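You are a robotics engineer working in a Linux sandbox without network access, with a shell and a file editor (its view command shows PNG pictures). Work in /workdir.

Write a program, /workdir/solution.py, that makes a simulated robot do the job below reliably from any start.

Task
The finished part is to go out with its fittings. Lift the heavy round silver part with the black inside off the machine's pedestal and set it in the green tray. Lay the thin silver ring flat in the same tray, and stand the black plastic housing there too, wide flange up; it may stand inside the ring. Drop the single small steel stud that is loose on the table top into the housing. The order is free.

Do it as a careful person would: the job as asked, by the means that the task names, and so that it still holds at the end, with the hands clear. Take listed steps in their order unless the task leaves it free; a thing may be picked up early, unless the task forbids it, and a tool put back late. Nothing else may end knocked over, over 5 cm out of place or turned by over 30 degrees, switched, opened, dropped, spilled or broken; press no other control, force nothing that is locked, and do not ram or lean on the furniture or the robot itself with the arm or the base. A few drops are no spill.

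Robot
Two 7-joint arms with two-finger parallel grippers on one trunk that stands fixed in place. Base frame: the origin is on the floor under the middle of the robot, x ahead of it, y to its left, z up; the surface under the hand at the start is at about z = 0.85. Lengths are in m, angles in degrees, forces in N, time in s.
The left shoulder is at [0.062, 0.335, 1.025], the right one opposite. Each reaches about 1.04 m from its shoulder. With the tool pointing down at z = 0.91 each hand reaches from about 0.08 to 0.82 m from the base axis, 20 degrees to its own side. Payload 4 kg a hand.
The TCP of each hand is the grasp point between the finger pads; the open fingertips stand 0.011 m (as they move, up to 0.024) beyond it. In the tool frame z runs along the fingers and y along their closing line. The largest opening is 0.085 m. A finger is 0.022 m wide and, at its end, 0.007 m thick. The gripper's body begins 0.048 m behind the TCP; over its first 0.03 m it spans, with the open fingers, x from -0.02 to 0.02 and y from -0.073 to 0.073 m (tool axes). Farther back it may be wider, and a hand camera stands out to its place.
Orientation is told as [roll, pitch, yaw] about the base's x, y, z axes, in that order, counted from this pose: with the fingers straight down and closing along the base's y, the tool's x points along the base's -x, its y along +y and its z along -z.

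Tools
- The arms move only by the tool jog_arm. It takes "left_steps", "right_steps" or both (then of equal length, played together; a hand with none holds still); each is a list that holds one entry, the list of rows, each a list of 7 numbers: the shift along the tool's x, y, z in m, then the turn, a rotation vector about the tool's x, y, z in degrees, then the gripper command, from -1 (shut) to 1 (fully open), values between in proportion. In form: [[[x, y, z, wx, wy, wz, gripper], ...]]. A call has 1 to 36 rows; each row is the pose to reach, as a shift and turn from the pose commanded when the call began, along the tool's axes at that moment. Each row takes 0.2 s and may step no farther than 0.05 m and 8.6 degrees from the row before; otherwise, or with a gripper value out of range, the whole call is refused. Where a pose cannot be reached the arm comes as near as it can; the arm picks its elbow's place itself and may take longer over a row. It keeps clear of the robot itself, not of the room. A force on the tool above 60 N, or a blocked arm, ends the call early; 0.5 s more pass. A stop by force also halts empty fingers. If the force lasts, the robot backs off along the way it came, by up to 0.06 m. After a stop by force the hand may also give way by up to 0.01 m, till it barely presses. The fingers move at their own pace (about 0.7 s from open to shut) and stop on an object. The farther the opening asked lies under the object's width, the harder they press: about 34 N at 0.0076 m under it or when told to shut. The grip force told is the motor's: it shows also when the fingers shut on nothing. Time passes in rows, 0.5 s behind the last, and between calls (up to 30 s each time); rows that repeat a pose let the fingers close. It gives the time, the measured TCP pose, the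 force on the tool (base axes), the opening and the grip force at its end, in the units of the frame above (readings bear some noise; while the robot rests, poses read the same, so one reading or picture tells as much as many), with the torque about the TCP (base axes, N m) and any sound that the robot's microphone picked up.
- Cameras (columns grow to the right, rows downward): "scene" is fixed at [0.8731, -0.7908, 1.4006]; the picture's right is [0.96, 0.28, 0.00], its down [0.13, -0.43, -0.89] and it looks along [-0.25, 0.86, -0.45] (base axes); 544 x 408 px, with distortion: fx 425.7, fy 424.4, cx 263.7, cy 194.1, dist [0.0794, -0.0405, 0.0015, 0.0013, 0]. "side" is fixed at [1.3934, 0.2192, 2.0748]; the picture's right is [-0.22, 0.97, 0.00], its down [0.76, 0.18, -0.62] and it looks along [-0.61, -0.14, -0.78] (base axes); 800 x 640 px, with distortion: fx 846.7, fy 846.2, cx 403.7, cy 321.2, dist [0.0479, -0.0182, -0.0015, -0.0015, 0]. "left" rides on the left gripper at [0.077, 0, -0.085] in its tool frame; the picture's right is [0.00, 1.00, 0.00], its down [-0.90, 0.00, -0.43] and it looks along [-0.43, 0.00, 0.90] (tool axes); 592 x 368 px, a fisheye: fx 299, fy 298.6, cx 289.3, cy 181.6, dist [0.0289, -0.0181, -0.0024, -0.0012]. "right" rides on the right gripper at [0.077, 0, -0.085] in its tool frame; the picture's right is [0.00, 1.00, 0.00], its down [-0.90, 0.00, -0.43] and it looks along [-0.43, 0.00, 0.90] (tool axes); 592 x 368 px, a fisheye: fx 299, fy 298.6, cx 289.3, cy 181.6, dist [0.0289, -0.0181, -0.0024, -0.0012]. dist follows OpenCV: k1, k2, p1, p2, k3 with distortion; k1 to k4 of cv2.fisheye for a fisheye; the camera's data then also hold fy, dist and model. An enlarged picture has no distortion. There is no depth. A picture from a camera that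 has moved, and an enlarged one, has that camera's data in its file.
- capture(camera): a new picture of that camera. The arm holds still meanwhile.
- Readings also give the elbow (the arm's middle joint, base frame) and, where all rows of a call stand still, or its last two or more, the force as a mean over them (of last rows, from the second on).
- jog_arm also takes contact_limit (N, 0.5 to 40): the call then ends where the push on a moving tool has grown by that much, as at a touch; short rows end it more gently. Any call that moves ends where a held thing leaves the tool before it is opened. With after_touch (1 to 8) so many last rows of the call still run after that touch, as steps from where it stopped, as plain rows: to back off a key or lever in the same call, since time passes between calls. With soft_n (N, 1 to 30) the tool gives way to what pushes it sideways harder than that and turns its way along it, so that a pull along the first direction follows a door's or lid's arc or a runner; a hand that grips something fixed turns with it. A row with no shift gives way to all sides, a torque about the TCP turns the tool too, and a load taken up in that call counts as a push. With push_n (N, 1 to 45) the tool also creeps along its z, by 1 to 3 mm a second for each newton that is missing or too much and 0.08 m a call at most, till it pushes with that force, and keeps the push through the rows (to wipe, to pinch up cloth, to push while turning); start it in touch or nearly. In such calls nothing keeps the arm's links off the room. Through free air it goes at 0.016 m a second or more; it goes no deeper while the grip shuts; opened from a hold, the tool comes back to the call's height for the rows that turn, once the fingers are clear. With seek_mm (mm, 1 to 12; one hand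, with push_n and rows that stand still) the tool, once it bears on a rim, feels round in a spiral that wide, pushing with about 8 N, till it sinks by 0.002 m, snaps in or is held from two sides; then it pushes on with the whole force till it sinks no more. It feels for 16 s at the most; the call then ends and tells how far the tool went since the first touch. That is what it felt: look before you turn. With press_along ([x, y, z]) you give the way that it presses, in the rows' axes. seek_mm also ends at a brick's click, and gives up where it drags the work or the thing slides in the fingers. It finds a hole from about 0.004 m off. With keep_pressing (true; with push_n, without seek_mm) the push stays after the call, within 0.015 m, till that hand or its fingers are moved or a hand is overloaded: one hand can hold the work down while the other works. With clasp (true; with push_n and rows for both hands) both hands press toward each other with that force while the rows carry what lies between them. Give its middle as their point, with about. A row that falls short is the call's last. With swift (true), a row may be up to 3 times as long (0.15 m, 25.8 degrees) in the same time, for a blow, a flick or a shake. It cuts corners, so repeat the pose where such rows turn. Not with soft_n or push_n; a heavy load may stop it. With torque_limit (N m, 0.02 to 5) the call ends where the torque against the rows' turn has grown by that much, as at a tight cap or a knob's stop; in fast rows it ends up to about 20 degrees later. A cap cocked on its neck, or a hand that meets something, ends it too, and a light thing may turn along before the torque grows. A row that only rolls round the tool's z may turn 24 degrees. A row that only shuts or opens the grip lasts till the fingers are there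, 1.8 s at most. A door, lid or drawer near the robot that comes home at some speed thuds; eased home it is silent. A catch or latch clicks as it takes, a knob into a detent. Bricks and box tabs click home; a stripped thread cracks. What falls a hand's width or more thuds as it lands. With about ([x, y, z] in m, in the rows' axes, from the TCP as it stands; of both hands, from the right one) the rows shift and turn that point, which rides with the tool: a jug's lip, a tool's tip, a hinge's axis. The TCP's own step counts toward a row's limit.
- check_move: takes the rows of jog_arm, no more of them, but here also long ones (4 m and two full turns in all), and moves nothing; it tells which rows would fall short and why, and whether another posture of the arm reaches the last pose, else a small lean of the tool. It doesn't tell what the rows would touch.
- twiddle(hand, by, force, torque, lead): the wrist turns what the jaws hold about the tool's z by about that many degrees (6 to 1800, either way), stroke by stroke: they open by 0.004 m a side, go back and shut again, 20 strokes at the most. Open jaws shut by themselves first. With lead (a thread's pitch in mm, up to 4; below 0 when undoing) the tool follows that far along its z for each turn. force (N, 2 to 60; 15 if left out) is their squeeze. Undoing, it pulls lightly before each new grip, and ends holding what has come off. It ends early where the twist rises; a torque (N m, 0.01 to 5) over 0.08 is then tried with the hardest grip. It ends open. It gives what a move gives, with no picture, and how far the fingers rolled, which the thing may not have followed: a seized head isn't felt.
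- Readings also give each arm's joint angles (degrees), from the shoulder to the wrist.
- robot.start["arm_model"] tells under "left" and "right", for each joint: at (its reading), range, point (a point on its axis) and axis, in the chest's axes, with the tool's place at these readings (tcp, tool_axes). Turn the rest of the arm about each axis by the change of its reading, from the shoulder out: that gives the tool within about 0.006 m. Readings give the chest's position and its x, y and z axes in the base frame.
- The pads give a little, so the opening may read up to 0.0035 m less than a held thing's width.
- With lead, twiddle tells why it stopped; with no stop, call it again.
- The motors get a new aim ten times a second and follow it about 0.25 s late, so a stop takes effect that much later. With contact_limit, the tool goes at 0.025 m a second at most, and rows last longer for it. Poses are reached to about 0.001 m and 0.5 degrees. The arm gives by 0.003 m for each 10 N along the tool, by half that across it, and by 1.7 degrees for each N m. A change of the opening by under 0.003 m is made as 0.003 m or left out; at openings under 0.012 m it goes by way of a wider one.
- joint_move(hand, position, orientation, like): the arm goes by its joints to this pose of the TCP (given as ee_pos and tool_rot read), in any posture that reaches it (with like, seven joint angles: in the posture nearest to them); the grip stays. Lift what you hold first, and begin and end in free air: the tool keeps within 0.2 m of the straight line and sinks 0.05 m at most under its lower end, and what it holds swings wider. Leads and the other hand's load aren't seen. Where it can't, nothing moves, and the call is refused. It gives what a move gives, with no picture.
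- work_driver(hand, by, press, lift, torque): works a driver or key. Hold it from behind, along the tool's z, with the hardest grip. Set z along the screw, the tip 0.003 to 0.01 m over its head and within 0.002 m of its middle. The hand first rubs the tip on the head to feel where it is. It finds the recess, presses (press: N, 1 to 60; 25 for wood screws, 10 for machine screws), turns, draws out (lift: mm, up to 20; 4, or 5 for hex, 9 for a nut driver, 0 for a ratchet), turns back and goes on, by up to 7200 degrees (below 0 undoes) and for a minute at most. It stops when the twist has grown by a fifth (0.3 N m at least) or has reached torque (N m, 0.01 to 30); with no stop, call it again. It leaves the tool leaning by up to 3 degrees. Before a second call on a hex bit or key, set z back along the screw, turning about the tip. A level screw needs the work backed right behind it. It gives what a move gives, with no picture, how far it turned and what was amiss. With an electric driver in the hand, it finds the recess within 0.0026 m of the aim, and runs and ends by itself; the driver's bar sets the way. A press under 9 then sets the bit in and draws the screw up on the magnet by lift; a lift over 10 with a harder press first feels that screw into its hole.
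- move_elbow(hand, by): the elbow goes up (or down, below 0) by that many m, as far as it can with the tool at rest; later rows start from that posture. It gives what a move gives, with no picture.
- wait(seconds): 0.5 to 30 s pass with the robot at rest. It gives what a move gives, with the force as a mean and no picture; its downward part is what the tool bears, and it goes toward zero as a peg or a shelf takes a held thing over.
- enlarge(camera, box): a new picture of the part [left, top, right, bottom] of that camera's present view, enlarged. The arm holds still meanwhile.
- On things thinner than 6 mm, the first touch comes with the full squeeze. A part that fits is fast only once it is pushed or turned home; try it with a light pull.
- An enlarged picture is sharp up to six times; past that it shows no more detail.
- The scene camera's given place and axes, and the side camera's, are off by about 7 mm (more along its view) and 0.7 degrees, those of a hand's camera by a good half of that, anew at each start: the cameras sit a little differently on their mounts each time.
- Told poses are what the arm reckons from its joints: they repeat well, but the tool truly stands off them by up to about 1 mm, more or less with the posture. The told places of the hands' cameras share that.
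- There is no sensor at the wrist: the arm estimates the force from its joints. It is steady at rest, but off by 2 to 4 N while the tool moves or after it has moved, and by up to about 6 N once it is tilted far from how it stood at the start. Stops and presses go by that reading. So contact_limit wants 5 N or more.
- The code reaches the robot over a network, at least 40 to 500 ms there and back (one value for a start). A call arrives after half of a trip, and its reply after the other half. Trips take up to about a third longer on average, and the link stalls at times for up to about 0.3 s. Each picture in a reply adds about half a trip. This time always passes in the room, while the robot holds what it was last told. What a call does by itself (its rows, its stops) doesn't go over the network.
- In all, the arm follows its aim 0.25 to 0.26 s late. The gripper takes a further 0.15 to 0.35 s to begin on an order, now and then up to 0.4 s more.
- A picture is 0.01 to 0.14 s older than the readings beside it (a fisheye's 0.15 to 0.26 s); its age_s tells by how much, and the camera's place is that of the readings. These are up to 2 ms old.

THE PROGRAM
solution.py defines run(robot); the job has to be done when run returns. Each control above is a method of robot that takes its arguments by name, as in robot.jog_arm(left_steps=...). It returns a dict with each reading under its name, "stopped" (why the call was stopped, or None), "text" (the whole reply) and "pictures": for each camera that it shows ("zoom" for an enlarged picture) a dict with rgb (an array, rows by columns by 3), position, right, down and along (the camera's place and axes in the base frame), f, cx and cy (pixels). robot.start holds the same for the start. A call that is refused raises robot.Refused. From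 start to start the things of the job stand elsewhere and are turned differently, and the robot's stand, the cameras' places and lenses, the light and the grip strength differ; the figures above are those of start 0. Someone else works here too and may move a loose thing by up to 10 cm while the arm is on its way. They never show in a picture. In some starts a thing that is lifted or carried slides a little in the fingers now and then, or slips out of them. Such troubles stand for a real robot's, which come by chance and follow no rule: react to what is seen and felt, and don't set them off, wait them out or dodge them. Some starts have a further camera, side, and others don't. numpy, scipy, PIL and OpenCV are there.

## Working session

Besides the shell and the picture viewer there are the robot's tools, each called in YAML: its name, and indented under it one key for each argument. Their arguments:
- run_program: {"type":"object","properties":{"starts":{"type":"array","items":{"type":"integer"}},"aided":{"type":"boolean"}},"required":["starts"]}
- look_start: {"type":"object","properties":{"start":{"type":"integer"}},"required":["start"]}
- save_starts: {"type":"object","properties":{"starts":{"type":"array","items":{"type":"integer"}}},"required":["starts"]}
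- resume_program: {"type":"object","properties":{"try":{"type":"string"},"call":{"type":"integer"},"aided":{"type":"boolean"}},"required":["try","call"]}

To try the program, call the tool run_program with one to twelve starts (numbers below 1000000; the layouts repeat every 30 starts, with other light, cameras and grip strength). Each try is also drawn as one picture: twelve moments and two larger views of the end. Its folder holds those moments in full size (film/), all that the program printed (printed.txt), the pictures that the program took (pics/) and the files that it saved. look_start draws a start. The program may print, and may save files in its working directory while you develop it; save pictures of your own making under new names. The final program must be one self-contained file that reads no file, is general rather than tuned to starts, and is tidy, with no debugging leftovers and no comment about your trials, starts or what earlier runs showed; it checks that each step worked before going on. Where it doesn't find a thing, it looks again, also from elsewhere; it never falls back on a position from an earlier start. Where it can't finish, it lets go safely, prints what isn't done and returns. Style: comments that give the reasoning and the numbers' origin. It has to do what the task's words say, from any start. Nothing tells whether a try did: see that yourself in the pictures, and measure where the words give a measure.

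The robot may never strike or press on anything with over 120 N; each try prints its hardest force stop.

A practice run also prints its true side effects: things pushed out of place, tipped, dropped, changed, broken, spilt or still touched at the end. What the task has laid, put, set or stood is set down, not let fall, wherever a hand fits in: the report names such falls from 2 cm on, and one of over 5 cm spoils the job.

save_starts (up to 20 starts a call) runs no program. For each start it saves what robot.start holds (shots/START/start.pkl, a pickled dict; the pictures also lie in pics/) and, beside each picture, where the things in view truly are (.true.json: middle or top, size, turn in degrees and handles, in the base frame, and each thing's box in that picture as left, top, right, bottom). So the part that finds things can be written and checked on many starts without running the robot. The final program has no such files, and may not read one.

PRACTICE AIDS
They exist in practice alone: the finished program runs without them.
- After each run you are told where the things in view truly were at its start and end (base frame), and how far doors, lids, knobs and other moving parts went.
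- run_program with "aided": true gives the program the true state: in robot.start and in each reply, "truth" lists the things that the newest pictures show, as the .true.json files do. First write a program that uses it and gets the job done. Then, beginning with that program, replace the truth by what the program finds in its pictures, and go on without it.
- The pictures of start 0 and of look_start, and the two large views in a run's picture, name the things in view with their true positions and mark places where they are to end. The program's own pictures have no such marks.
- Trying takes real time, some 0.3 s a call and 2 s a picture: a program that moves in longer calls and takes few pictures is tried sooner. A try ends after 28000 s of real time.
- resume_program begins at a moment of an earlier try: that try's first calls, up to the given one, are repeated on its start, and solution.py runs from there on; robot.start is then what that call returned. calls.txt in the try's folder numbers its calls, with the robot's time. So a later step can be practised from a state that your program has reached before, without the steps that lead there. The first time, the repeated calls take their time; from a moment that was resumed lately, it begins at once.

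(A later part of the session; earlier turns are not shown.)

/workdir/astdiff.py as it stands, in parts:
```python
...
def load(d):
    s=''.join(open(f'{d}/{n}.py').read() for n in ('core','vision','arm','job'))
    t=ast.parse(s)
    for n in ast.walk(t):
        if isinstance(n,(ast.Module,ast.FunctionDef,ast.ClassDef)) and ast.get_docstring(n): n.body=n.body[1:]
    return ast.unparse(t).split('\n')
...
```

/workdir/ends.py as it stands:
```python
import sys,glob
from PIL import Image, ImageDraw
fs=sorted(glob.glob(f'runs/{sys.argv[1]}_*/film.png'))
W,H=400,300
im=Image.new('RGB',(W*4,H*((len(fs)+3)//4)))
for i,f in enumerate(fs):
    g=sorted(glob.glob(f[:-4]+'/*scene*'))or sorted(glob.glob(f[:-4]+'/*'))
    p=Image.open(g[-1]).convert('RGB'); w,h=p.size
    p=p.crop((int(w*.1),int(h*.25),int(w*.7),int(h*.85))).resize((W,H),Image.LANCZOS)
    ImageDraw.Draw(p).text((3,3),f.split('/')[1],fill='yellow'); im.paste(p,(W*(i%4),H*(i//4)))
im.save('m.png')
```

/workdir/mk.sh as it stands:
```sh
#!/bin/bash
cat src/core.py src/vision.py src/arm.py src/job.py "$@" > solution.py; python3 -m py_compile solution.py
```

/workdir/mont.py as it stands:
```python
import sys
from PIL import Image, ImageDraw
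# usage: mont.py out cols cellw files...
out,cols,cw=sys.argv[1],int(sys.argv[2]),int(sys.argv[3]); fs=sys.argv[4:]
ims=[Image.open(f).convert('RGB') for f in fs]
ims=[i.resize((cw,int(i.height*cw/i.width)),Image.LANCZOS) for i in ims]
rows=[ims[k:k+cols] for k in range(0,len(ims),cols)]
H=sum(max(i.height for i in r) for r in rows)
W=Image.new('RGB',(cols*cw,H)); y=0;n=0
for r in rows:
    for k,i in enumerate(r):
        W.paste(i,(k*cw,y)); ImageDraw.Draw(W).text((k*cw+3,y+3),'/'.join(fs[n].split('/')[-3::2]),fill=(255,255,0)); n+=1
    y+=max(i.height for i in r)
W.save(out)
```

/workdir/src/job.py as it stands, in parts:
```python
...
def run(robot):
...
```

```bash
cd /workdir; cut -c1-200 runs/065_start137/log.txt
```

```text
 438.2 #2 jm l [0.33 0.36 1.17] [ 81. -32.  64.  90.   9.  98. 163.] -> [ 82. -33.  63.  90.  10.  98. 161.]  [ 0.1  0.  -0.3]
 446.1 #4 jm r [ 0.57 -0.16  1.16] [ 64.  49. 112.  70. -62. 102.  22.] -> [ 24.  18.   2.  67.   7.  77. -23.]  [ 0.1 -0.1  0.2]
 447.4 sighting round part: [ 0.749  -0.2373  0.8508] t28.9 y170.2 0.4466 | true [0.650,-0.140,0.924] t90 y-77.0
 469.3 sighting round part: [ 0.7844 -0.0814  0.9503] t98.6 y-121.0 0.51 | true [0.650,-0.140,0.924] t90 y-77.0
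 489.1 measured round part: [ 0.7035 -0.1092  0.9757] t7.3 y-161.6 0.2929 | true [0.650,-0.140,0.924] t90 y-77.0
 494.3 sighting round part: [ 0.7411 -0.2355  0.8598] t35.6 y175.5 0.5455 | true [0.650,-0.140,0.924] t90 y-77.0
 523.8 measured round part: [ 0.7529 -0.1963  0.8667] t26.9 y-114.6 0.4 | true [0.651,-0.139,0.924] t90 y-74.0
 531.4 sighting round part: [ 0.8198 -0.0804  0.8931] t96.0 y-38.3 0.5385 | true [0.651,-0.139,0.924] t90 y-74.0
 554.4 measured round part: [ 0.8199 -0.0492  0.8923] t100.4 y-37.5 0.3917 | true [0.651,-0.139,0.924] t90 y-74.0
 560.8 sighting round part: [0.2834 0.0703 0.9009] t45.7 y113.2 0.4833 | true [0.651,-0.139,0.924] t90 y-74.0
 582.1 sighting round part: [0.283  0.087  0.9399] t56.6 y31.7 0.4778 | true [0.651,-0.139,0.924] t90 y-74.0
 603.8 sighting round part: [ 0.6281 -0.1472  0.9014] t29.4 y-36.2 0.625 | true [0.651,-0.139,0.924] t90 y-74.0
 628.8 measured round part: [ 0.6605 -0.155   0.8908] t39.8 y-29.0 0.625 | true [0.651,-0.139,0.924] t90 y-74.0
 642.0 unmoved round part: [ 0.6675 -0.1535  0.8908] t39.8 y-29.0 0.15 0.0071 | true [0.669,-0.200,0.926] t90 y-74.0
 645.8 sighting round part: [ 0.7259 -0.2459  0.8839] t44.7 y40.3 0.4167 | true [0.660,-0.169,0.925] t90 y-74.0
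 666.7 sighting round part: [ 0.79   -0.0811  0.9406] t98.9 y-55.8 0.5096 | true [0.651,-0.139,0.924] t90 y-74.0
 690.5 measured round part: [ 0.7793 -0.1057  0.9861] t18.7 y166.5 0.3617 | true [0.651,-0.139,0.924] t90 y-74.0
 695.8 sighting round part: [ 0.7492 -0.2618  0.852 ] t24.7 y173.6 0.5119 | true [0.651,-0.139,0.924] t90 y-74.0
 721.5 measured round part: [ 0.7569 -0.2611  0.8468] t22.8 y126.0 0.3917 | true [0.651,-0.139,0.924] t90 y-74.0
 728.8 sighting round part: [ 0.6815 -0.1297  0.925 ] t84.5 y16.9 0.4417 | true [0.651,-0.139,0.924] t90 y-74.0
 750.8 sighting round part: [0.2836 0.0693 0.9023] t46.2 y175.3 0.5167 | true [0.651,-0.139,0.924] t90 y-74.0
 775.9 measured round part: [0.2782 0.0631 0.9078] t58.9 y-59.4 0.3917 | true [0.651,-0.139,0.924] t90 y-74.0
 783.0 sighting round part: [0.3707 0.0903 0.9473] t63.6 y-21.9 0.5 | true [0.651,-0.139,0.924] t90 y-74.0
 801.5 sighting round part: [ 0.6536 -0.133   0.9355] t80.4 y-8.3 0.6917 | true [0.651,-0.139,0.924] t90 y-74.0
 823.5 measured round part: [ 0.6802 -0.1393  0.9125] t72.4 y-172.4 0.7083 | true [0.651,-0.139,0.924] t90 y-74.0
 833.0 #123 jm r [ 0.61 -0.17  1.07] [-29.  17. -47. 106.  -4.  17. 160.] -> [-34.  19. -54. 106.   7.  17. 150.]  [-0.2  0.2 -0.2]
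 835.6 unmoved round part: [ 0.6799 -0.1389  0.9125] t72.4 y-172.4 0.67 0.0005 | true [0.653,-0.139,0.924] t90 y-76.0
 837.2   #127 r [ 0.6117 -0.1608  0.9829] [39.3, -33.8, -23.4] w0.0752 g2.7 F[-5.7, -1.7, 7.8] stopped in row 3 (right hand): the force on the tool changed by as much as was asked; the   [-25, 27, -43
 846.7 sighting round part: [ 0.7012 -0.1569  0.9054] t38.6 y101.9 0.4167 | true [0.654,-0.141,0.924] t90 y-78.0
 860.5 sighting round part: [ 0.7901 -0.0788  0.9416] t97.9 y-60.8 0.4831 | true [0.653,-0.138,0.924] t90 y-78.0
 880.2 sighting round part: [ 0.8326 -0.2318  0.8711] t88.4 y-149.8 0.5263 | true [0.653,-0.138,0.924] t90 y-78.0
 903.2 measured round part: [ 0.7657 -0.235   0.8746] t7.8 y57.5 0.3833 | true [0.653,-0.138,0.924] t90 y-78.0
 910.3 sighting round part: [ 0.7539 -0.2215  0.8372] t21.0 y50.8 0.4667 | true [0.653,-0.138,0.924] t90 y-78.0
 929.1 sighting round part: [0.2781 0.1041 0.8934] t55.5 y79.2 0.5167 | true [0.653,-0.138,0.924] t90 y-78.0
 953.5 measured round part: [0.2728 0.0981 0.9017] t62.0 y-103.8 0.325 | true [0.653,-0.138,0.924] t90 y-78.0
 960.5 sighting round part: [0.2851 0.0732 0.8991] t46.7 y155.5 0.5556 | true [0.653,-0.138,0.924] t90 y-78.0
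 983.1 measured round part: [0.3045 0.093  0.855 ] t17.7 y107.7 0.3277 | true [0.653,-0.138,0.924] t90 y-78.0
 994.3 sighting round part: [ 0.6537 -0.133   0.8974] t42.0 y-0.6 0.6583 | true [0.653,-0.138,0.924] t90 y-78.0
1015.5 measured round part: [ 0.6809 -0.1413  0.9118] t71.1 y122.2 0.675 | true [0.653,-0.138,0.924] t90 y-78.0
1023.2 #188 jm r [ 0.61 -0.16  1.07] [-25.  17. -47. 105.  17.  19. 133.] -> [-28.  17. -49. 106.  16.  18. 135.]  [-0.1 -0.3  0.4]
1025.8 unmoved round part: [ 0.6799 -0.1409  0.9118] t71.1 y122.2 0.73 0.0011 | true [0.653,-0.137,0.924] t90 y-78.0
1027.6   #192 r [ 0.6126 -0.1546  0.9846] [39.4, -32.6, -28.8] w0.0752 g2.7 F[-3.9, -2.2, 6.4] stopped in row 3 (right hand): the force on the tool changed by as much as was asked; the   [-12, 23, -28
1037.1 sighting round part: [ 0.8066 -0.1838  0.9281] t85.7 y-74.4 0.4375 | true [0.659,-0.171,0.925] t90 y-80.0
1054.6 sighting round part: [ 0.689  -0.1656  0.9308] t88.0 y-77.9 0.475 | true [0.659,-0.171,0.925] t90 y-80.0
1073.1 sighting round part: [ 0.7504 -0.2367  0.8474] t29.1 y70.8 0.4659 | true [0.659,-0.171,0.925] t90 y-80.0
1090.5 sighting round part: [ 0.7402 -0.0659  0.8734] t12.2 y131.7 0.4719 | true [0.659,-0.171,0.925] t90 y-80.0
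1106.4 sighting round part: [0.2796 0.1052 0.9031] t59.5 y135.9 0.5083 | true [0.659,-0.171,0.925] t90 y-80.0
1133.9 measured round part: [0.2753 0.1307 0.8997] t60.4 y-75.4 0.3394 | true [0.659,-0.171,0.925] t90 y-80.0
1140.9 sighting round part: [0.3408 0.1031 0.94  ] t37.1 y-120.8 0.4889 | true [0.659,-0.171,0.925] t90 y-80.0
1161.4 sighting round part: [ 0.6642 -0.1609  0.9294] t76.2 y-12.7 0.6917 | true [0.659,-0.171,0.925] t90 y-80.0
1181.4 measured round part: [ 0.682  -0.1658  0.9141] t70.9 y-76.7 0.6917 | true [0.659,-0.171,0.925] t90 y-80.0
1189.4 unmoved round part: [ 0.6798 -0.1665  0.9141] t70.9 y-76.7 0.62 0.0022 | true [0.660,-0.170,0.924] t90 y-79.0
1193.3   #238 r [ 0.6414 -0.1774  0.9332] [0.4, -38.5, 12.8] w0.0743 g0.3 F[-3.1, -1.8, 1.3] stopped in row 14 (right hand): the force on the tool changed by as much as was asked; the  [12, 27, -5, 10
1195.2   #239 r [ 0.6407 -0.1776  0.9342] [0.4, -38.7, 13.2] w0.0611 g30.8 F[-4.1, -2.0, 2.7]   [11, 27, -5, 109, 30, 6, 150]
1197.0   #240 r [ 0.6189 -0.1836  0.9583] [0.2, -39.0, 13.7] w0.004 g2.2 F[-0.9, -1.3, 2.2] stopped in row 3 (right hand): the held thing left the tool; the commanded pose is now the  [8, 22, -9, 112,
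1199.1   #241 r [ 0.6184 -0.1827  0.9592] [0.2, -38.9, 13.6] w0.0 g24.8 F[-1.0, -1.8, 2.4]   [8, 22, -10, 112, 30, 9, 151]
1200.4   #242 r [ 0.6184 -0.1828  0.9591] [0.2, -38.9, 13.6] w0.0 g24.6 F[-1.0, -1.9, 2.5]   [8, 22, -10, 112, 30, 9, 151]
1202.4   #243 r [ 0.6185 -0.1833  1.0194] [0.2, -38.8, 13.6] w0.0 g24.6 F[-0.8, -0.6, 0.6]   [-2, 18, -22, 106, 24, 20, 158]
1210.9 sighting round part: [ 0.701  -0.1595  0.9049] t42.5 y-71.0 0.7917 | true [0.679,-0.162,0.922] t41 y-58.0
1231.0 measured round part: [ 0.6998 -0.1602  0.9021] t41.4 y169.0 0.9333 | true [0.679,-0.162,0.922] t41 y-58.0
1238.9 unmoved round part: [ 0.7    -0.1602  0.9021] t41.4 y169.0 0.95 0.0002 | true [0.679,-0.162,0.922] t41 y-58.0
1244.6   #263 r [ 0.6777 -0.1646  0.9277] [5.3, 41.1, -159.0] w0.0619 g30.3 F[-2.2, -2.2, 0.7]   [19, 31, 4, 105, -2, 3, 5]
1246.5   #264 r [ 0.6616 -0.1679  0.9477] [5.3, 40.8, -159.0] w0.0619 g30.3 F[-2.1, -2.5, -11.3]   [19, 27, 5, 107, -2, 5, 5]
1250.2   #265 r [ 0.6173 -0.1677  0.9551] [0.0, -0.2, -161.0] w0.0619 g31.1 F[-0.1, 0.8, -12.7]   [18, 41, 4, 63, -3, 76, 5]
1251.3   #266 r [ 0.6174 -0.1686  0.931 ] [-0.1, -0.1, -161.0] w0.0619 g31.1 F[-1.3, -0.3, -12.7]   [18, 42, 4, 66, -3, 72, 5]
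1256.8   #267 r [ 0.3307 -0.0875  0.931 ] [0.0, -0.1, -161.0] w0.0619 g30.5 F[-2.0, 0.9, -10.7]   [41, 16, -1, 112, 0, 53, -23]
1258.2   #268 r [ 0.3308 -0.0874  0.9312] [0.0, -0.1, -161.0] w0.0619 g30.5 F[-2.1, 0.7, -11.0]   [41, 16, -1, 112, 0, 53, -23]
1260.9 in hand round part: [ 0.3308 -0.0879  0.8981] t0.2 y169.1 0.9074 [-0.0003  0.0002  0.0012] | true [0.328,-0.086,0.925] t0 y-53.0
1263.9   #274 r [ 0.3307 -0.0875  0.9301] [0.0, -0.1, -161.0] w0.0619 g31.0 F[-1.7, 1.4, -11.0]   [41, 16, -1, 112, 0, 53, -23]
1265.3   #275 r [ 0.3307 -0.0874  0.9303] [0.0, -0.1, -161.0] w0.0619 g31.3 F[-1.6, 1.3, -11.0]   [41, 16, -1, 112, 0, 53, -23]
1268.2   #276 r [ 0.3314 -0.088   0.8898] [0.0, -0.3, -161.0] w0.0619 g30.5 F[-0.4, 0.5, -6.4]   [42, 20, 1, 115, -1, 46, -22]
1276.0 sighting round part: [ 0.3314 -0.0895  0.8609] t0.4 y168.9 0.85 | true [0.328,-0.088,0.884] t0 y-53.0
1286.3 measured round part: [ 0.3296 -0.0894  0.8563] t0.7 y168.8 0.95 | true [0.328,-0.088,0.884] t0 y-53.0
1298.4 #294 jm r [ 0.33 -0.36  1.17] [ 72. -23.  69.  90.   1.  97. 176.] -> [ 78. -28.  67.  90.   6.  97. 168.]  [ 0.3 -0.1  0.1]
```

```bash
cd /workdir && cp -r src src_edge_try && cp src_v9/*.py src/ && ./mk.sh && md5sum solution.py final_v9.py
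```

```text
e13a55e6a3e2b64a483a1caf09884378  solution.py
e13a55e6a3e2b64a483a1caf09884378  final_v9.py
```

run_program:
  starts: [140,141,142,143,144,145,146,147,148,149]

```text
start 140: the program ran to its end; ended at 554 s after 348 calls; force stops 0; side effects: none; picture: runs/066_start140/film.png
truly, at the start (base frame, m): round part middle [0.93, -0.085, 0.992], turned -90.0 degrees; outfeed tray top [0.422, 0.05, 0.854], turned -90.0 degrees; bezel ring middle [0.626, -0.117, 0.865], turned 86.0 degrees; plastic housing middle [0.409, 0.351, 0.9], turned 89.0 degrees; spare stud middle [0.361, -0.272, 0.86], turned -51.0 degrees; outfeed tray middle [0.422, 0.05, 0.862], turned -90.0 degrees
truly, at the end (base frame, m): round part middle [0.421, -0.035, 0.884], turned 17.0 degrees; outfeed tray top [0.422, 0.05, 0.854], turned -90.0 degrees; bezel ring middle [0.422, 0.132, 0.869], turned 109.0 degrees; plastic housing middle [0.415, 0.134, 0.904], turned 20.0 degrees; spare stud middle [0.386, 0.133, 0.868], turned -117.0 degrees
truly, parts that move: first chain link turns from -4 (shut) to 46 (open) degrees: 1.5 at the start, 1.5 to 2.7 on the way, 2.7 at the end; second chain link turns from -4 (shut) to 46 (open) degrees: -1.7 at the start, -4 to -1.7 on the way, -4 at the end; third chain link turns from -4 (shut) to 46 (open) degrees: 44.4 at the start, 44.4 to 45.4 on the way, 45.4 at the end; eighth chain link turns from -4 (shut) to 46 (open) degrees: 0 at the start, 0 to 0 on the way, 0 at the end; ninth chain link turns from -4 (shut) to 46 (open) degrees: 0 at the start, 0 to 0 on the way, 0 at the end; seventh chain link turns from -4 (shut) to 46 (open) degrees: -0 at the start, -0 to -0 on the way, -0 at the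 end; tenth chain link turns from -4 (shut) to 46 (open) degrees: 0 at the start, 0 to 0 on the way, 0 at the end; fourth chain link turns from -4 (shut) to 46 (open) degrees: 45.6 at the start, 45.6 to 45.6 on the way, 45.6 at the end

start 141: the program ran to its end; ended at 537 s after 336 calls; force stops 0; side effects: none; picture: runs/066_start141/film.png
truly, at the start (base frame, m): round part middle [0.93, -0.135, 0.992], turned -90.0 degrees; outfeed tray top [0.43, 0.0, 0.854], turned -90.0 degrees; bezel ring middle [0.644, -0.193, 0.865], turned 6.0 degrees; plastic housing middle [0.316, 0.337, 0.9], turned -85.0 degrees; spare stud middle [0.454, -0.326, 0.86], turned -24.0 degrees; outfeed tray middle [0.43, 0.0, 0.862], turned -90.0 degrees
truly, at the end (base frame, m): round part middle [0.428, -0.086, 0.884], turned 15.0 degrees; outfeed tray top [0.43, 0.0, 0.854], turned -90.0 degrees; bezel ring middle [0.43, 0.084, 0.869], turned 19.0 degrees; plastic housing middle [0.434, 0.094, 0.904], turned -83.0 degrees; spare stud middle [0.437, 0.079, 0.864], turned 17.0 degrees
truly, parts that move: first chain link turns from -4 (shut) to 46 (open) degrees: 1.5 at the start, 1.5 to 2.7 on the way, 2.7 at the end; second chain link turns from -4 (shut) to 46 (open) degrees: -1.7 at the start, -4 to -1.7 on the way, -4 at the end; third chain link turns from -4 (shut) to 46 (open) degrees: 44.4 at the start, 44.4 to 45.5 on the way, 45.4 at the end; eighth chain link turns from -4 (shut) to 46 (open) degrees: 0 at the start, 0 to 0 on the way, 0 at the end; ninth chain link turns from -4 (shut) to 46 (open) degrees: 0 at the start, 0 to 0 on the way, 0 at the end; fourth chain link turns from -4 (shut) to 46 (open) degrees: 45.6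 at the start, 45.6 to 45.6 on the way, 45.6 at the end; seventh chain link turns from -4 (shut) to 46 (open) degrees: -0 at the start, -0 to -0 on the way, -0 at the end; tenth chain link turns from -4 (shut) to 46 (open) degrees: 0 at the start, 0 to 0 on the way, 0 at the end

start 142: the program ran to its end; ended at 597 s after 356 calls; force stops 0; side effects: none; picture: runs/066_start142/film.png
truly, at the start (base frame, m): round part middle [0.93, -0.135, 0.992], turned -90.0 degrees; outfeed tray top [0.31, 0.0, 0.854], turned -90.0 degrees; bezel ring middle [0.663, -0.213, 0.865], turned 173.0 degrees; plastic housing middle [0.376, 0.32, 0.9], turned 1.0 degrees; spare stud middle [0.413, -0.395, 0.86], turned 70.0 degrees; outfeed tray middle [0.31, 0.0, 0.862], turned -90.0 degrees
truly, at the end (base frame, m): round part middle [0.308, -0.093, 0.884], turned 52.0 degrees; outfeed tray top [0.31, 0.0, 0.854], turned -90.0 degrees; bezel ring middle [0.311, 0.083, 0.869], turned -139.0 degrees; plastic housing middle [0.304, 0.089, 0.904], turned 2.0 degrees; spare stud middle [0.275, 0.087, 0.868], turned 146.0 degrees
truly, parts that move: first chain link turns from -4 (shut) to 46 (open) degrees: 1.5 at the start, 1.5 to 2.7 on the way, 2.7 at the end; second chain link turns from -4 (shut) to 46 (open) degrees: -1.7 at the start, -4 to -1.7 on the way, -4 at the end; third chain link turns from -4 (shut) to 46 (open) degrees: 44.4 at the start, 44.4 to 45.4 on the way, 45.4 at the end; eighth chain link turns from -4 (shut) to 46 (open) degrees: 0 at the start, 0 to 0 on the way, 0 at the end; ninth chain link turns from -4 (shut) to 46 (open) degrees: 0 at the start, 0 to 0 on the way, 0 at the end; seventh chain link turns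 from -4 (shut) to 46 (open) degrees: -0 at the start, -0 to -0 on the way, -0 at the end; fourth chain link turns from -4 (shut) to 46 (open) degrees: 45.6 at the start, 45.6 to 45.6 on the way, 45.6 at the end; eleventh chain link turns from -4 (shut) to 46 (open) degrees: -0 at the start, -0 to -0 on the way, -0 at the end

start 143: the program ran to its end; ended at 585 s after 354 calls; force stops 0; side effects: none; picture: runs/066_start143/film.png
truly, at the start (base frame, m): round part middle [0.93, -0.135, 0.992], turned -90.0 degrees; outfeed tray top [0.406, 0.0, 0.854], turned -90.0 degrees; bezel ring middle [0.636, -0.12, 0.865], turned -90.0 degrees; plastic housing middle [0.466, 0.31, 0.9], turned 99.0 degrees; spare stud middle [0.454, -0.231, 0.86], turned -54.0 degrees; outfeed tray middle [0.406, 0.0, 0.862], turned -90.0 degrees
truly, at the end (base frame, m): round part middle [0.404, -0.089, 0.884], turned 22.0 degrees; outfeed tray top [0.406, 0.0, 0.854], turned -90.0 degrees; bezel ring middle [0.406, 0.084, 0.869], turned 20.0 degrees; plastic housing middle [0.401, 0.084, 0.904], turned 22.0 degrees; spare stud middle [0.403, 0.083, 0.868], turned -54.0 degrees
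truly, parts that move: first chain link turns from -4 (shut) to 46 (open) degrees: 1.5 at the start, 1.5 to 2.7 on the way, 2.7 at the end; second chain link turns from -4 (shut) to 46 (open) degrees: -1.7 at the start, -4 to -1.7 on the way, -4 at the end; third chain link turns from -4 (shut) to 46 (open) degrees: 44.4 at the start, 44.4 to 45.5 on the way, 45.5 at the end; eighth chain link turns from -4 (shut) to 46 (open) degrees: 0 at the start, 0 to 0 on the way, 0 at the end; ninth chain link turns from -4 (shut) to 46 (open) degrees: 0 at the start, 0 to 0 on the way, 0 at the end; seventh chain link turns from -4 (shut) to 46 (open) degrees: -0 at the start, -0 to -0 on the way, -0 at the end; fourth chain link turns from -4 (shut) to 46 (open) degrees: 45.6 at the start, 45.6 to 45.6 on the way, 45.6 at the end; tenth chain link turns from -4 (shut) to 46 (open) degrees: 0 at the start, 0 to 0 on the way, 0 at the end

start 144: the program ran to its end; ended at 638 s after 325 calls; force stops 0; side effects: none; picture: runs/066_start144/film.png
truly, at the start (base frame, m): round part middle [0.93, -0.134, 0.992], turned -90.0 degrees; outfeed tray top [0.425, 0.0, 0.854], turned -90.0 degrees; bezel ring middle [0.655, -0.12, 0.865], turned -90.0 degrees; plastic housing middle [0.295, 0.285, 0.9], turned 170.0 degrees; spare stud middle [0.413, -0.331, 0.86], turned -161.0 degrees; outfeed tray middle [0.425, 0.0, 0.862], turned -90.0 degrees
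truly, at the end (base frame, m): round part middle [0.421, -0.09, 0.884], turned 17.0 degrees; outfeed tray top [0.425, 0.0, 0.854], turned -90.0 degrees; bezel ring middle [0.423, 0.083, 0.869], turned 19.0 degrees; plastic housing middle [0.432, 0.083, 0.904], turned 172.0 degrees; spare stud middle [0.439, 0.082, 0.864], turned 151.0 degrees
truly, parts that move: first chain link turns from -4 (shut) to 46 (open) degrees: 1.5 at the start, 1.5 to 2.7 on the way, 2.7 at the end; second chain link turns from -4 (shut) to 46 (open) degrees: -1.7 at the start, -4 to -1.7 on the way, -4 at the end; third chain link turns from -4 (shut) to 46 (open) degrees: 44.4 at the start, 44.4 to 45.5 on the way, 45.5 at the end; eighth chain link turns from -4 (shut) to 46 (open) degrees: 0 at the start, 0 to 0 on the way, 0 at the end; ninth chain link turns from -4 (shut) to 46 (open) degrees: 0 at the start, 0 to 0 on the way, 0 at the end; seventh chain link turns from -4 (shut) to 46 (open) degrees: -0 at the start, -0 to -0 on the way, -0 at the end; fourth chain link turns from -4 (shut) to 46 (open) degrees: 45.6 at the start, 45.6 to 45.6 on the way, 45.6 at the end; tenth chain link turns from -4 (shut) to 46 (open) degrees: 0 at the start, 0 to 0 on the way, 0 at the end

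start 145: the program ran to its end; ended at 540 s after 269 calls; force stops 0; side effects: none; picture: runs/066_start145/film.png
truly, at the start (base frame, m): round part middle [0.98, -0.084, 0.992], turned -90.0 degrees; outfeed tray top [0.353, 0.05, 0.854], turned -90.0 degrees; bezel ring middle [0.659, -0.026, 0.865], turned 94.0 degrees; plastic housing middle [0.468, 0.354, 0.9], turned -176.0 degrees; spare stud middle [0.465, -0.209, 0.86], turned -30.0 degrees; outfeed tray middle [0.353, 0.05, 0.862], turned -90.0 degrees
truly, at the end (base frame, m): round part middle [0.351, -0.039, 0.884], turned 37.0 degrees; outfeed tray top [0.353, 0.05, 0.854], turned -90.0 degrees; bezel ring middle [0.659, -0.026, 0.865], turned 94.0 degrees; plastic housing middle [0.359, 0.136, 0.904], turned -178.0 degrees; spare stud middle [0.356, 0.14, 0.868], turned -12.0 degrees; outfeed tray middle [0.353, 0.05, 0.862], turned -90.0 degrees
truly, parts that move: first chain link turns from -4 (shut) to 46 (open) degrees: 1.5 at the start, 1.5 to 2.7 on the way, 2.7 at the end; second chain link turns from -4 (shut) to 46 (open) degrees: -1.7 at the start, -4 to -1.7 on the way, -4 at the end; third chain link turns from -4 (shut) to 46 (open) degrees: 44.4 at the start, 44.4 to 45.4 on the way, 45.4 at the end; fourth chain link turns from -4 (shut) to 46 (open) degrees: 45.6 at the start, 45.6 to 45.6 on the way, 45.6 at the end; last chain link turns from -4 (shut) to 46 (open) degrees: -0 at the start, -0 to -0 on the way, -0 at the end; twelfth chain link turns from -4 (shut) to 46 (open) degrees: -0 at the start, -0 to -0 on the way, -0 at the end; eleventh chain link turns from -4 (shut) to 46 (open) degrees: -0 at the start, -0 to -0 on the way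, -0 at the end; tenth chain link turns from -4 (shut) to 46 (open) degrees: 0 at the start, 0 to 0 on the way, 0 at the end
Not done, laying the ring: the ring lies round hoses that go into the table, and cannot be taken without undoing them.

start 146: the program ran to its end; ended at 517 s after 327 calls; force stops 0; side effects: none; picture: runs/066_start146/film.png
truly, at the start (base frame, m): round part middle [0.93, -0.135, 0.992], turned -90.0 degrees; outfeed tray top [0.402, 0.0, 0.854], turned -90.0 degrees; bezel ring middle [0.632, -0.12, 0.865], turned -90.0 degrees; plastic housing middle [0.468, 0.312, 0.9], turned -104.0 degrees; spare stud middle [0.364, -0.447, 0.86], turned -173.0 degrees; outfeed tray middle [0.402, 0.0, 0.862], turned -90.0 degrees
truly, at the end (base frame, m): round part middle [0.398, -0.09, 0.884], turned 23.0 degrees; outfeed tray top [0.402, 0.0, 0.854], turned -90.0 degrees; bezel ring middle [0.4, 0.083, 0.869], turned 20.0 degrees; plastic housing middle [0.405, 0.093, 0.904], turned -103.0 degrees; spare stud middle [0.401, 0.092, 0.868], turned -144.0 degrees
truly, parts that move: first chain link turns from -4 (shut) to 46 (open) degrees: 1.5 at the start, 1.5 to 2.7 on the way, 2.7 at the end; second chain link turns from -4 (shut) to 46 (open) degrees: -1.7 at the start, -4 to -1.7 on the way, -4 at the end; third chain link turns from -4 (shut) to 46 (open) degrees: 44.4 at the start, 44.4 to 45.5 on the way, 45.5 at the end; eighth chain link turns from -4 (shut) to 46 (open) degrees: 0 at the start, 0 to 0 on the way, 0 at the end; ninth chain link turns from -4 (shut) to 46 (open) degrees: 0 at the start, 0 to 0 on the way, 0 at the end; fourth chain link turns from -4 (shut) to 46 (open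) degrees: 45.6 at the start, 45.6 to 45.6 on the way, 45.6 at the end; seventh chain link turns from -4 (shut) to 46 (open) degrees: -0 at the start, -0 to -0 on the way, -0 at the end; tenth chain link turns from -4 (shut) to 46 (open) degrees: 0 at the start, 0 to 0 on the way, -0 at the end

start 147: the program ran to its end; ended at 559 s after 327 calls; force stops 0; side effects: none; picture: runs/066_start147/film.png
truly, at the start (base frame, m): round part middle [0.93, -0.085, 0.992], turned -90.0 degrees; outfeed tray top [0.437, 0.05, 0.854], turned -90.0 degrees; bezel ring middle [0.665, -0.07, 0.865], turned -90.0 degrees; plastic housing middle [0.373, 0.336, 0.9], turned -170.0 degrees; spare stud middle [0.366, -0.299, 0.86], turned -73.0 degrees; outfeed tray middle [0.437, 0.05, 0.862], turned -90.0 degrees
truly, at the end (base frame, m): round part middle [0.434, -0.039, 0.884], turned 13.0 degrees; outfeed tray top [0.437, 0.05, 0.854], turned -90.0 degrees; bezel ring middle [0.435, 0.133, 0.869], turned 19.0 degrees; plastic housing middle [0.445, 0.135, 0.904], turned -172.0 degrees; spare stud middle [0.441, 0.139, 0.868], turned -74.0 degrees
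truly, parts that move: first chain link turns from -4 (shut) to 46 (open) degrees: 1.5 at the start, 1.5 to 2.7 on the way, 2.7 at the end; second chain link turns from -4 (shut) to 46 (open) degrees: -1.7 at the start, -4 to -1.7 on the way, -4 at the end; third chain link turns from -4 (shut) to 46 (open) degrees: 44.4 at the start, 44.4 to 45.4 on the way, 45.4 at the end; eighth chain link turns from -4 (shut) to 46 (open) degrees: 0 at the start, 0 to 0 on the way, 0 at the end; ninth chain link turns from -4 (shut) to 46 (open) degrees: -0 at the start, -0 to -0 on the way, 0 at the end; seventh chain link turns from -4 (shut) to 46 (open) degrees: -0 at the start, -0 to -0 on the way, -0 at the end; tenth chain link turns from -4 (shut) to 46 (open) degrees: 0 at the start, 0 to 0 on the way, 0 at the end; fourth chain link turns from -4 (shut) to 46 (open) degrees: 45.6 at the start, 45.6 to 45.6 on the way, 45.6 at the end

start 148: the program ran to its end; ended at 540 s after 329 calls; force stops 0; side effects: none; picture: runs/066_start148/film.png
truly, at the start (base frame, m): round part middle [0.98, -0.184, 0.992], turned -90.0 degrees; outfeed tray top [0.42, 0.001, 0.854], turned -90.0 degrees; bezel ring middle [0.561, -0.328, 0.865], turned -88.0 degrees; plastic housing middle [0.507, 0.303, 0.9], turned -9.0 degrees; spare stud middle [0.316, -0.294, 0.86], turned -6.0 degrees; outfeed tray middle [0.42, 0.001, 0.862], turned -90.0 degrees
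truly, at the end (base frame, m): round part middle [0.417, -0.089, 0.884], turned 18.0 degrees; outfeed tray top [0.42, 0.001, 0.854], turned -90.0 degrees; bezel ring middle [0.419, 0.084, 0.869], turned 20.0 degrees; plastic housing middle [0.413, 0.088, 0.904], turned -8.0 degrees; spare stud middle [0.411, 0.091, 0.864], turned 23.0 degrees
truly, parts that move: first chain link turns from -4 (shut) to 46 (open) degrees: 1.5 at the start, 1.5 to 2.7 on the way, 2.7 at the end; second chain link turns from -4 (shut) to 46 (open) degrees: -1.7 at the start, -4 to -1.7 on the way, -4 at the end; third chain link turns from -4 (shut) to 46 (open) degrees: 44.4 at the start, 44.4 to 45.4 on the way, 45.4 at the end; fourth chain link turns from -4 (shut) to 46 (open) degrees: 45.6 at the start, 45.6 to 45.6 on the way, 45.6 at the end; fifth chain link turns from -4 (shut) to 46 (open) degrees: 45.6 at the start, 45.6 to 45.6 on the way, 45.6 at the end; seventh chain link turns from -4 (shut) to 46 (open) degrees: -0 at the start, -0 to -0 on the way, -0 at the end; sixth chain link turns from -4 (shut) to 46 (open) degrees: 44.5 at the start, 44.5 to 44.7 on the way, 44.7 at the end; eighth chain link turns from -4 (shut) to 46 (open) degrees: 0 at the start, 0 to 0 on the way, 0 at the end

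start 149: the program ran to its end; ended at 700 s after 452 calls; force stops 0; side effects: none; picture: runs/066_start149/film.png
truly, at the start (base frame, m): round part middle [0.93, -0.134, 0.992], turned -90.0 degrees; outfeed tray top [0.426, 0.0, 0.854], turned -90.0 degrees; bezel ring middle [0.658, -0.182, 0.865], turned 92.0 degrees; plastic housing middle [0.343, 0.298, 0.9], turned -88.0 degrees; spare stud middle [0.491, -0.279, 0.86], turned 7.0 degrees; outfeed tray middle [0.426, 0.0, 0.862], turned -90.0 degrees
truly, at the end (base frame, m): round part middle [0.424, -0.085, 0.884], turned 17.0 degrees; outfeed tray top [0.426, 0.0, 0.854], turned -90.0 degrees; bezel ring middle [0.426, 0.082, 0.869], turned 110.0 degrees; plastic housing middle [0.427, 0.094, 0.904], turned -87.0 degrees; spare stud middle [0.402, 0.106, 0.864], turned -105.0 degrees
truly, parts that move: first chain link turns from -4 (shut) to 46 (open) degrees: 1.5 at the start, 1.5 to 2.7 on the way, 2.7 at the end; second chain link turns from -4 (shut) to 46 (open) degrees: -1.7 at the start, -4 to -1.7 on the way, -4 at the end; third chain link turns from -4 (shut) to 46 (open) degrees: 44.4 at the start, 44.4 to 45.5 on the way, 45.5 at the end; eighth chain link turns from -4 (shut) to 46 (open) degrees: 0 at the start, 0 to 0 on the way, 0 at the end; ninth chain link turns from -4 (shut) to 46 (open) degrees: 0 at the start, 0 to 0 on the way, 0 at the end; seventh chain link turns from -4 (shut) to 46 (open) degrees: -0 at the start, -0 to -0 on the way, -0 at the end; fourth chain link turns from -4 (shut) to 46 (open) degrees: 45.6 at the start, 45.6 to 45.6 on the way, 45.6 at the end; tenth chain link turns from -4 (shut) to 46 (open) degrees: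 0 at the start, 0 to 0 on the way, 0 at the end
Not done, dropping the stud: the stud was not found.
Not done, the last check: the stud was not found.
```

```bash
cd /workdir && python3 - <<'E'
import glob,json,subprocess
fs=[]
for s in (149,140,142):
    z=sorted(glob.glob(f'runs/066_start{s}/pics/*_zoom.json'))
    down=[f for f in z if json.load(open(f))['position'][2]>1.09 and abs(json.load(open(f))['along'][2])>0.995]
    print(s,[(f[-13:-5],json.load(open(f))['position']) for f in down])
    fs+=[f[:-4]+'png' for f in down[-2:]]
subprocess.run(['python3','mont.py','m.png','3','500',*fs])
E
for s in runs/06[126]_*; do echo -n "$(basename $s | cut -c10-):$(ls $s/pics | grep -c zoom.png) "; done
```

```text
149 [('057_zoom', [0.6302, -0.1805, 1.1239]), ('258_zoom', [0.4248, 0.095, 1.1159]), ('430_zoom', [0.4244, 0.0949, 1.1164])]
140 [('275_zoom', [0.4146, 0.1307, 1.1158]), ('389_zoom', [0.4135, 0.1303, 1.1157])]
142 [('055_zoom', [0.6303, -0.2163, 1.1249]), ('285_zoom', [0.3004, 0.0867, 1.116]), ('399_zoom', [0.2995, 0.0871, 1.1161])]
120:23 121:23 122:25 123:25 124:22 125:25 126:27 127:25 128:25 129:25 130:30 131:23 132:20 133:23 134:23 135:31 136:33 137:26 138:23 139:20 140:25 141:23 142:25 143:25 144:23 145:22 146:23 147:23 148:23 149:33 
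```

View /workdir/m.png

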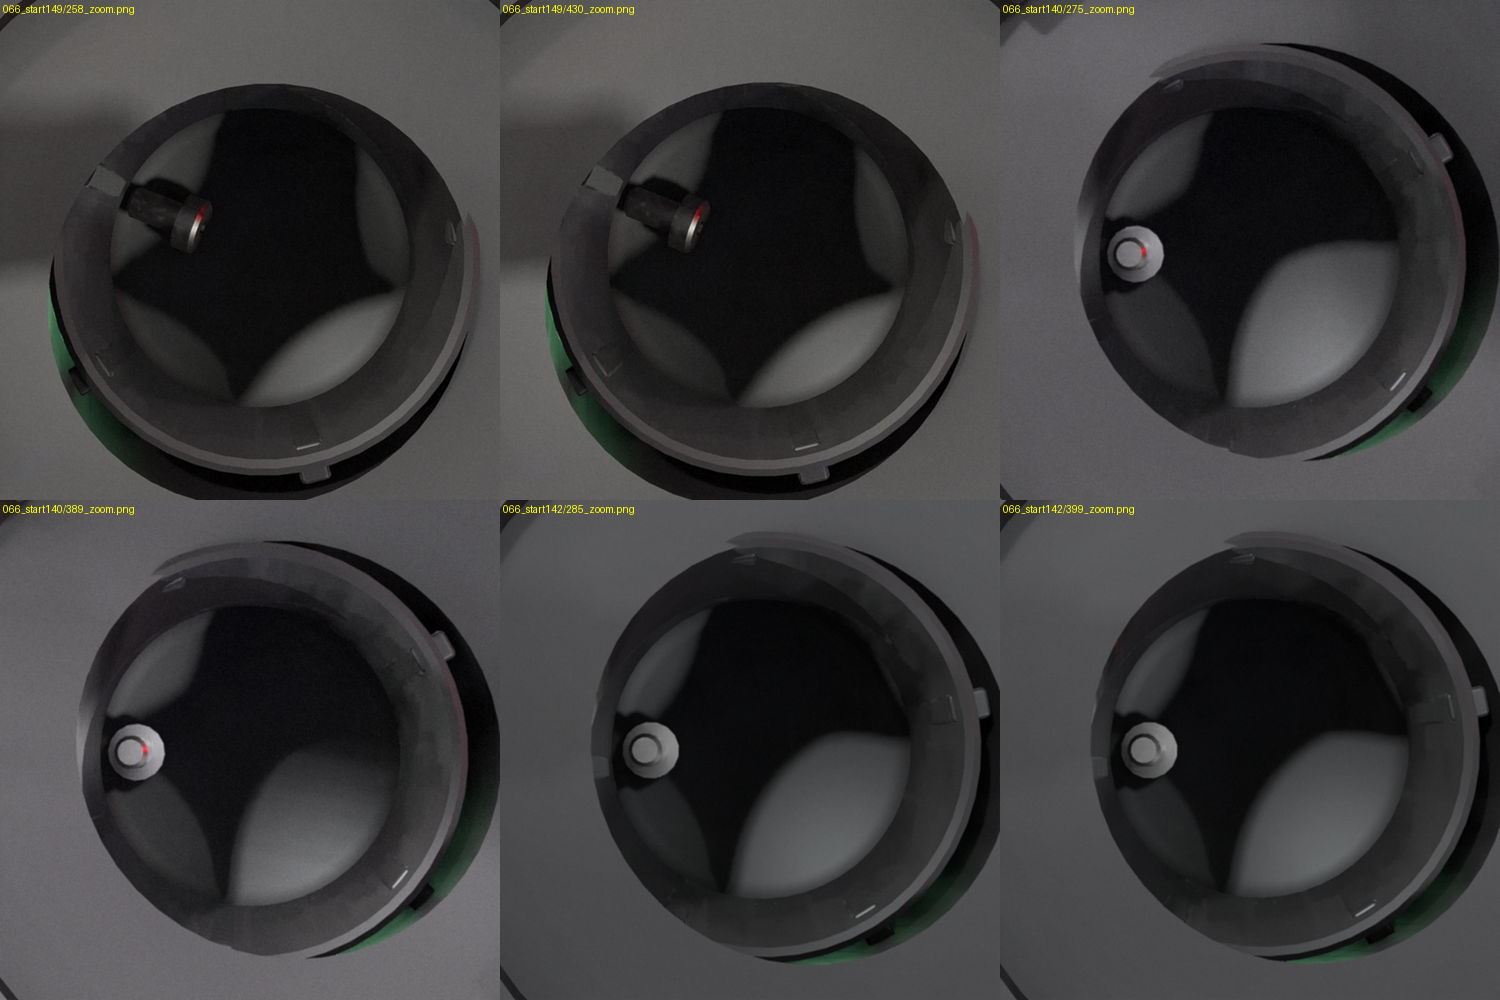

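```bash
cd /workdir && python3 - <<'E'
import glob,json,numpy as np
for run in ['066_start141','066_start140','066_start142','066_start143','066_start145','066_start149','062_start130','062_start135','062_start136','061_start126','062_start138']:
    out=[];prev=0
    for f in sorted(glob.glob(f'runs/{run}/pics/*_zoom.json')):
        d=json.load(open(f)); p=np.array(d['position']); a=np.array(d['along']); q=p+a*(0.89-p[2])/a[2]
        n=int(f.split('/')[-1][:3]); out.append(f"{n}({q[0]:.2f},{q[1]:.2f})")
    print(run[-3:],' '.join(out))
E
python3 ends.py 066; md5sum solution.py final_v9.py
```

```text
141 51(0.63,-0.23) 56(0.61,-0.20) 149(0.43,0.05) 154(0.40,0.08) 171(0.33,0.37) 175(0.27,0.31) 203(0.46,0.13) 217(0.45,0.13) 222(0.38,0.07) 238(0.46,-0.34) 243(0.44,-0.33) 262(0.43,0.10) 267(0.41,-0.09) 274(0.92,-0.11) 278(0.97,-0.14) 293(0.92,-0.11) 297(0.93,-0.15) 326(0.44,-0.05) 340(0.43,-0.14) 344(0.38,-0.08) 360(0.44,0.13) 364(0.38,0.07) 377(0.43,0.10)
140 51(0.62,-0.14) 56(0.59,-0.12) 144(0.42,0.10) 149(0.39,0.13) 166(0.40,0.42) 170(0.34,0.37) 198(0.37,0.16) 213(0.43,0.22) 217(0.37,0.16) 233(0.36,-0.29) 238(0.34,-0.27) 251(0.41,-0.36) 256(0.40,-0.34) 275(0.41,0.13) 281(0.40,-0.04) 287(0.91,-0.11) 291(0.97,-0.09) 306(0.91,-0.11) 310(0.92,-0.10) 338(0.42,-0.00) 352(0.42,-0.09) 356(0.37,-0.04) 372(0.43,0.22) 376(0.37,0.15) 389(0.41,0.13)
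142 50(0.65,-0.25) 55(0.62,-0.22) 151(0.31,0.05) 156(0.28,0.08) 173(0.40,0.40) 177(0.33,0.33) 193(0.48,0.37) 198(0.42,0.31) 225(0.27,0.13) 241(0.32,0.17) 245(0.26,0.10) 261(0.41,-0.41) 266(0.40,-0.40) 285(0.30,0.09) 290(0.29,-0.09) 298(0.91,-0.11) 302(0.97,-0.14) 317(0.91,-0.11) 321(0.92,-0.15) 349(0.29,-0.06) 364(0.31,-0.14) 368(0.26,-0.09) 382(0.32,0.17) 387(0.26,0.10) 399(0.30,0.09)
143 52(0.63,-0.15) 57(0.60,-0.12) 73(0.60,-0.24) 78(0.58,-0.21) 169(0.41,0.05) 174(0.38,0.09) 190(0.45,0.40) 195(0.39,0.33) 223(0.36,0.12) 238(0.41,0.17) 242(0.35,0.10) 258(0.45,-0.24) 263(0.44,-0.23) 282(0.40,0.08) 287(0.38,-0.09) 294(0.92,-0.11) 298(0.97,-0.14) 313(0.92,-0.11) 317(0.93,-0.15) 347(0.41,-0.05) 361(0.41,-0.14) 365(0.36,-0.09) 381(0.42,0.17) 385(0.35,0.10) 398(0.40,0.08)
145 53(0.65,-0.06) 58(0.62,-0.03) 75(0.44,0.40) 80(0.38,0.34) 98(0.42,0.47) 102(0.36,0.41) 133(0.40,0.10) 148(0.33,0.19) 153(0.27,0.12) 169(0.46,-0.22) 174(0.45,-0.21) 193(0.36,0.14) 201(0.92,-0.11) 205(1.03,-0.09) 221(0.92,-0.11) 225(0.98,-0.10) 258(0.34,-0.00) 272(0.36,-0.09) 276(0.30,-0.04) 291(0.33,0.18) 296(0.27,0.12) 309(0.36,0.14)
149 52(0.65,-0.21) 57(0.62,-0.18) 146(0.43,0.05) 150(0.39,0.08) 167(0.35,0.33) 172(0.29,0.27) 199(0.46,0.13) 214(0.44,0.13) 218(0.38,0.07) 234(0.49,-0.29) 240(0.48,-0.28) 258(0.42,0.10) 296(0.40,-0.09) 302(0.91,-0.11) 306(0.97,-0.14) 322(0.91,-0.11) 326(0.92,-0.15) 350(0.91,-0.11) 354(0.91,-0.16) 380(0.43,-0.05) 394(0.43,-0.13) 398(0.38,-0.08) 413(0.44,0.13) 417(0.38,0.07) 430(0.42,0.10) 452(0.35,-0.05) 457(0.34,-0.04) 463(0.36,-0.18) 468(0.34,-0.17) 476(0.36,-0.17) 481(0.34,-0.16) 489(0.35,-0.18) 495(0.34,-0.17)
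130 51(0.62,-0.14) 55(0.60,-0.11) 141(0.36,0.10) 146(0.33,0.13) 163(0.36,0.43) 167(0.30,0.37) 195(0.40,0.10) 210(0.34,0.19) 214(0.28,0.12) 230(0.54,-0.37) 235(0.53,-0.35) 255(0.37,0.14) 261(0.34,-0.04) 267(0.91,-0.11) 271(1.02,-0.09) 286(0.91,-0.11) 291(0.97,-0.10) 315(0.91,-0.11) 319(0.95,-0.12) 353(0.52,-0.11) 357(0.49,-0.08) 373(0.53,-0.08) 383(0.53,-0.11) 388(0.50,-0.08) 405(0.38,-0.04) 418(0.36,-0.09) 422(0.31,-0.04) 437(0.34,0.19) 441(0.28,0.12) 454(0.37,0.14)
135 51(0.63,-0.13) 55(0.60,-0.10) 87(0.63,-0.14) 92(0.60,-0.11) 129(0.51,-0.14) 134(0.48,-0.11) 165(0.49,-0.15) 170(0.45,-0.11) 247(0.32,0.10) 251(0.28,0.14) 267(0.44,0.45) 271(0.38,0.39) 298(0.29,0.18) 313(0.34,0.21) 317(0.27,0.15) 333(0.26,-0.37) 338(0.24,-0.36) 356(0.31,0.14) 362(0.30,-0.04) 369(0.91,-0.11) 373(0.97,-0.09) 388(0.91,-0.11) 392(0.92,-0.10) 426(0.51,-0.12) 430(0.46,-0.08) 448(0.34,-0.04) 460(0.32,-0.09) 465(0.27,-0.04) 478(0.34,0.21) 482(0.27,0.15) 495(0.31,0.14)
136 49(0.60,-0.24) 54(0.58,-0.22) 72(0.60,-0.31) 77(0.57,-0.28) 104(0.60,-0.30) 108(0.57,-0.27) 202(0.32,0.05) 206(0.29,0.09) 222(0.30,0.42) 226(0.24,0.36) 253(0.30,0.33) 257(0.25,0.27) 281(0.31,0.32) 285(0.26,0.26) 307(0.28,0.11) 321(0.33,0.17) 326(0.27,0.11) 341(0.27,-0.37) 346(0.26,-0.36) 364(0.32,0.08) 370(0.30,-0.09) 377(0.91,-0.11) 381(0.97,-0.14) 396(0.91,-0.11) 400(0.92,-0.15) 423(0.91,-0.11) 427(0.89,-0.16) 453(0.31,-0.06) 468(0.33,-0.14) 472(0.28,-0.09) 486(0.33,0.17) 490(0.27,0.10) 503(0.32,0.08)
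126 51(0.63,-0.10) 56(0.60,-0.07) 92(0.57,-0.11) 96(0.53,-0.07) 173(0.41,0.10) 178(0.38,0.13) 194(0.40,0.42) 199(0.34,0.36) 225(0.45,0.10) 240(0.39,0.19) 244(0.32,0.12) 260(0.43,-0.34) 265(0.42,-0.33) 278(0.52,-0.36) 283(0.51,-0.35) 302(0.42,0.14) 307(0.38,-0.04) 313(0.91,-0.11) 318(0.97,-0.09) 333(0.91,-0.11) 337(0.92,-0.10) 366(0.40,-0.00) 380(0.41,-0.09) 384(0.36,-0.04) 399(0.39,0.19) 403(0.33,0.12) 416(0.42,0.14)
138 54(0.64,-0.05) 59(0.62,-0.02) 76(0.37,0.49) 81(0.31,0.43) 111(0.48,0.18) 127(0.43,0.28) 131(0.36,0.22) 156(0.37,0.21) 171(0.43,0.26) 175(0.37,0.20) 191(0.54,-0.20) 197(0.53,-0.19) 216(0.41,0.18) 223(0.91,-0.11) 227(1.02,-0.09) 243(0.91,-0.11) 247(0.97,-0.10) 280(0.42,0.05) 294(0.42,-0.04) 299(0.37,0.01) 314(0.43,0.26) 318(0.37,0.20) 331(0.41,0.18)
e13a55e6a3e2b64a483a1caf09884378  solution.py
e13a55e6a3e2b64a483a1caf09884378  final_v9.py
```

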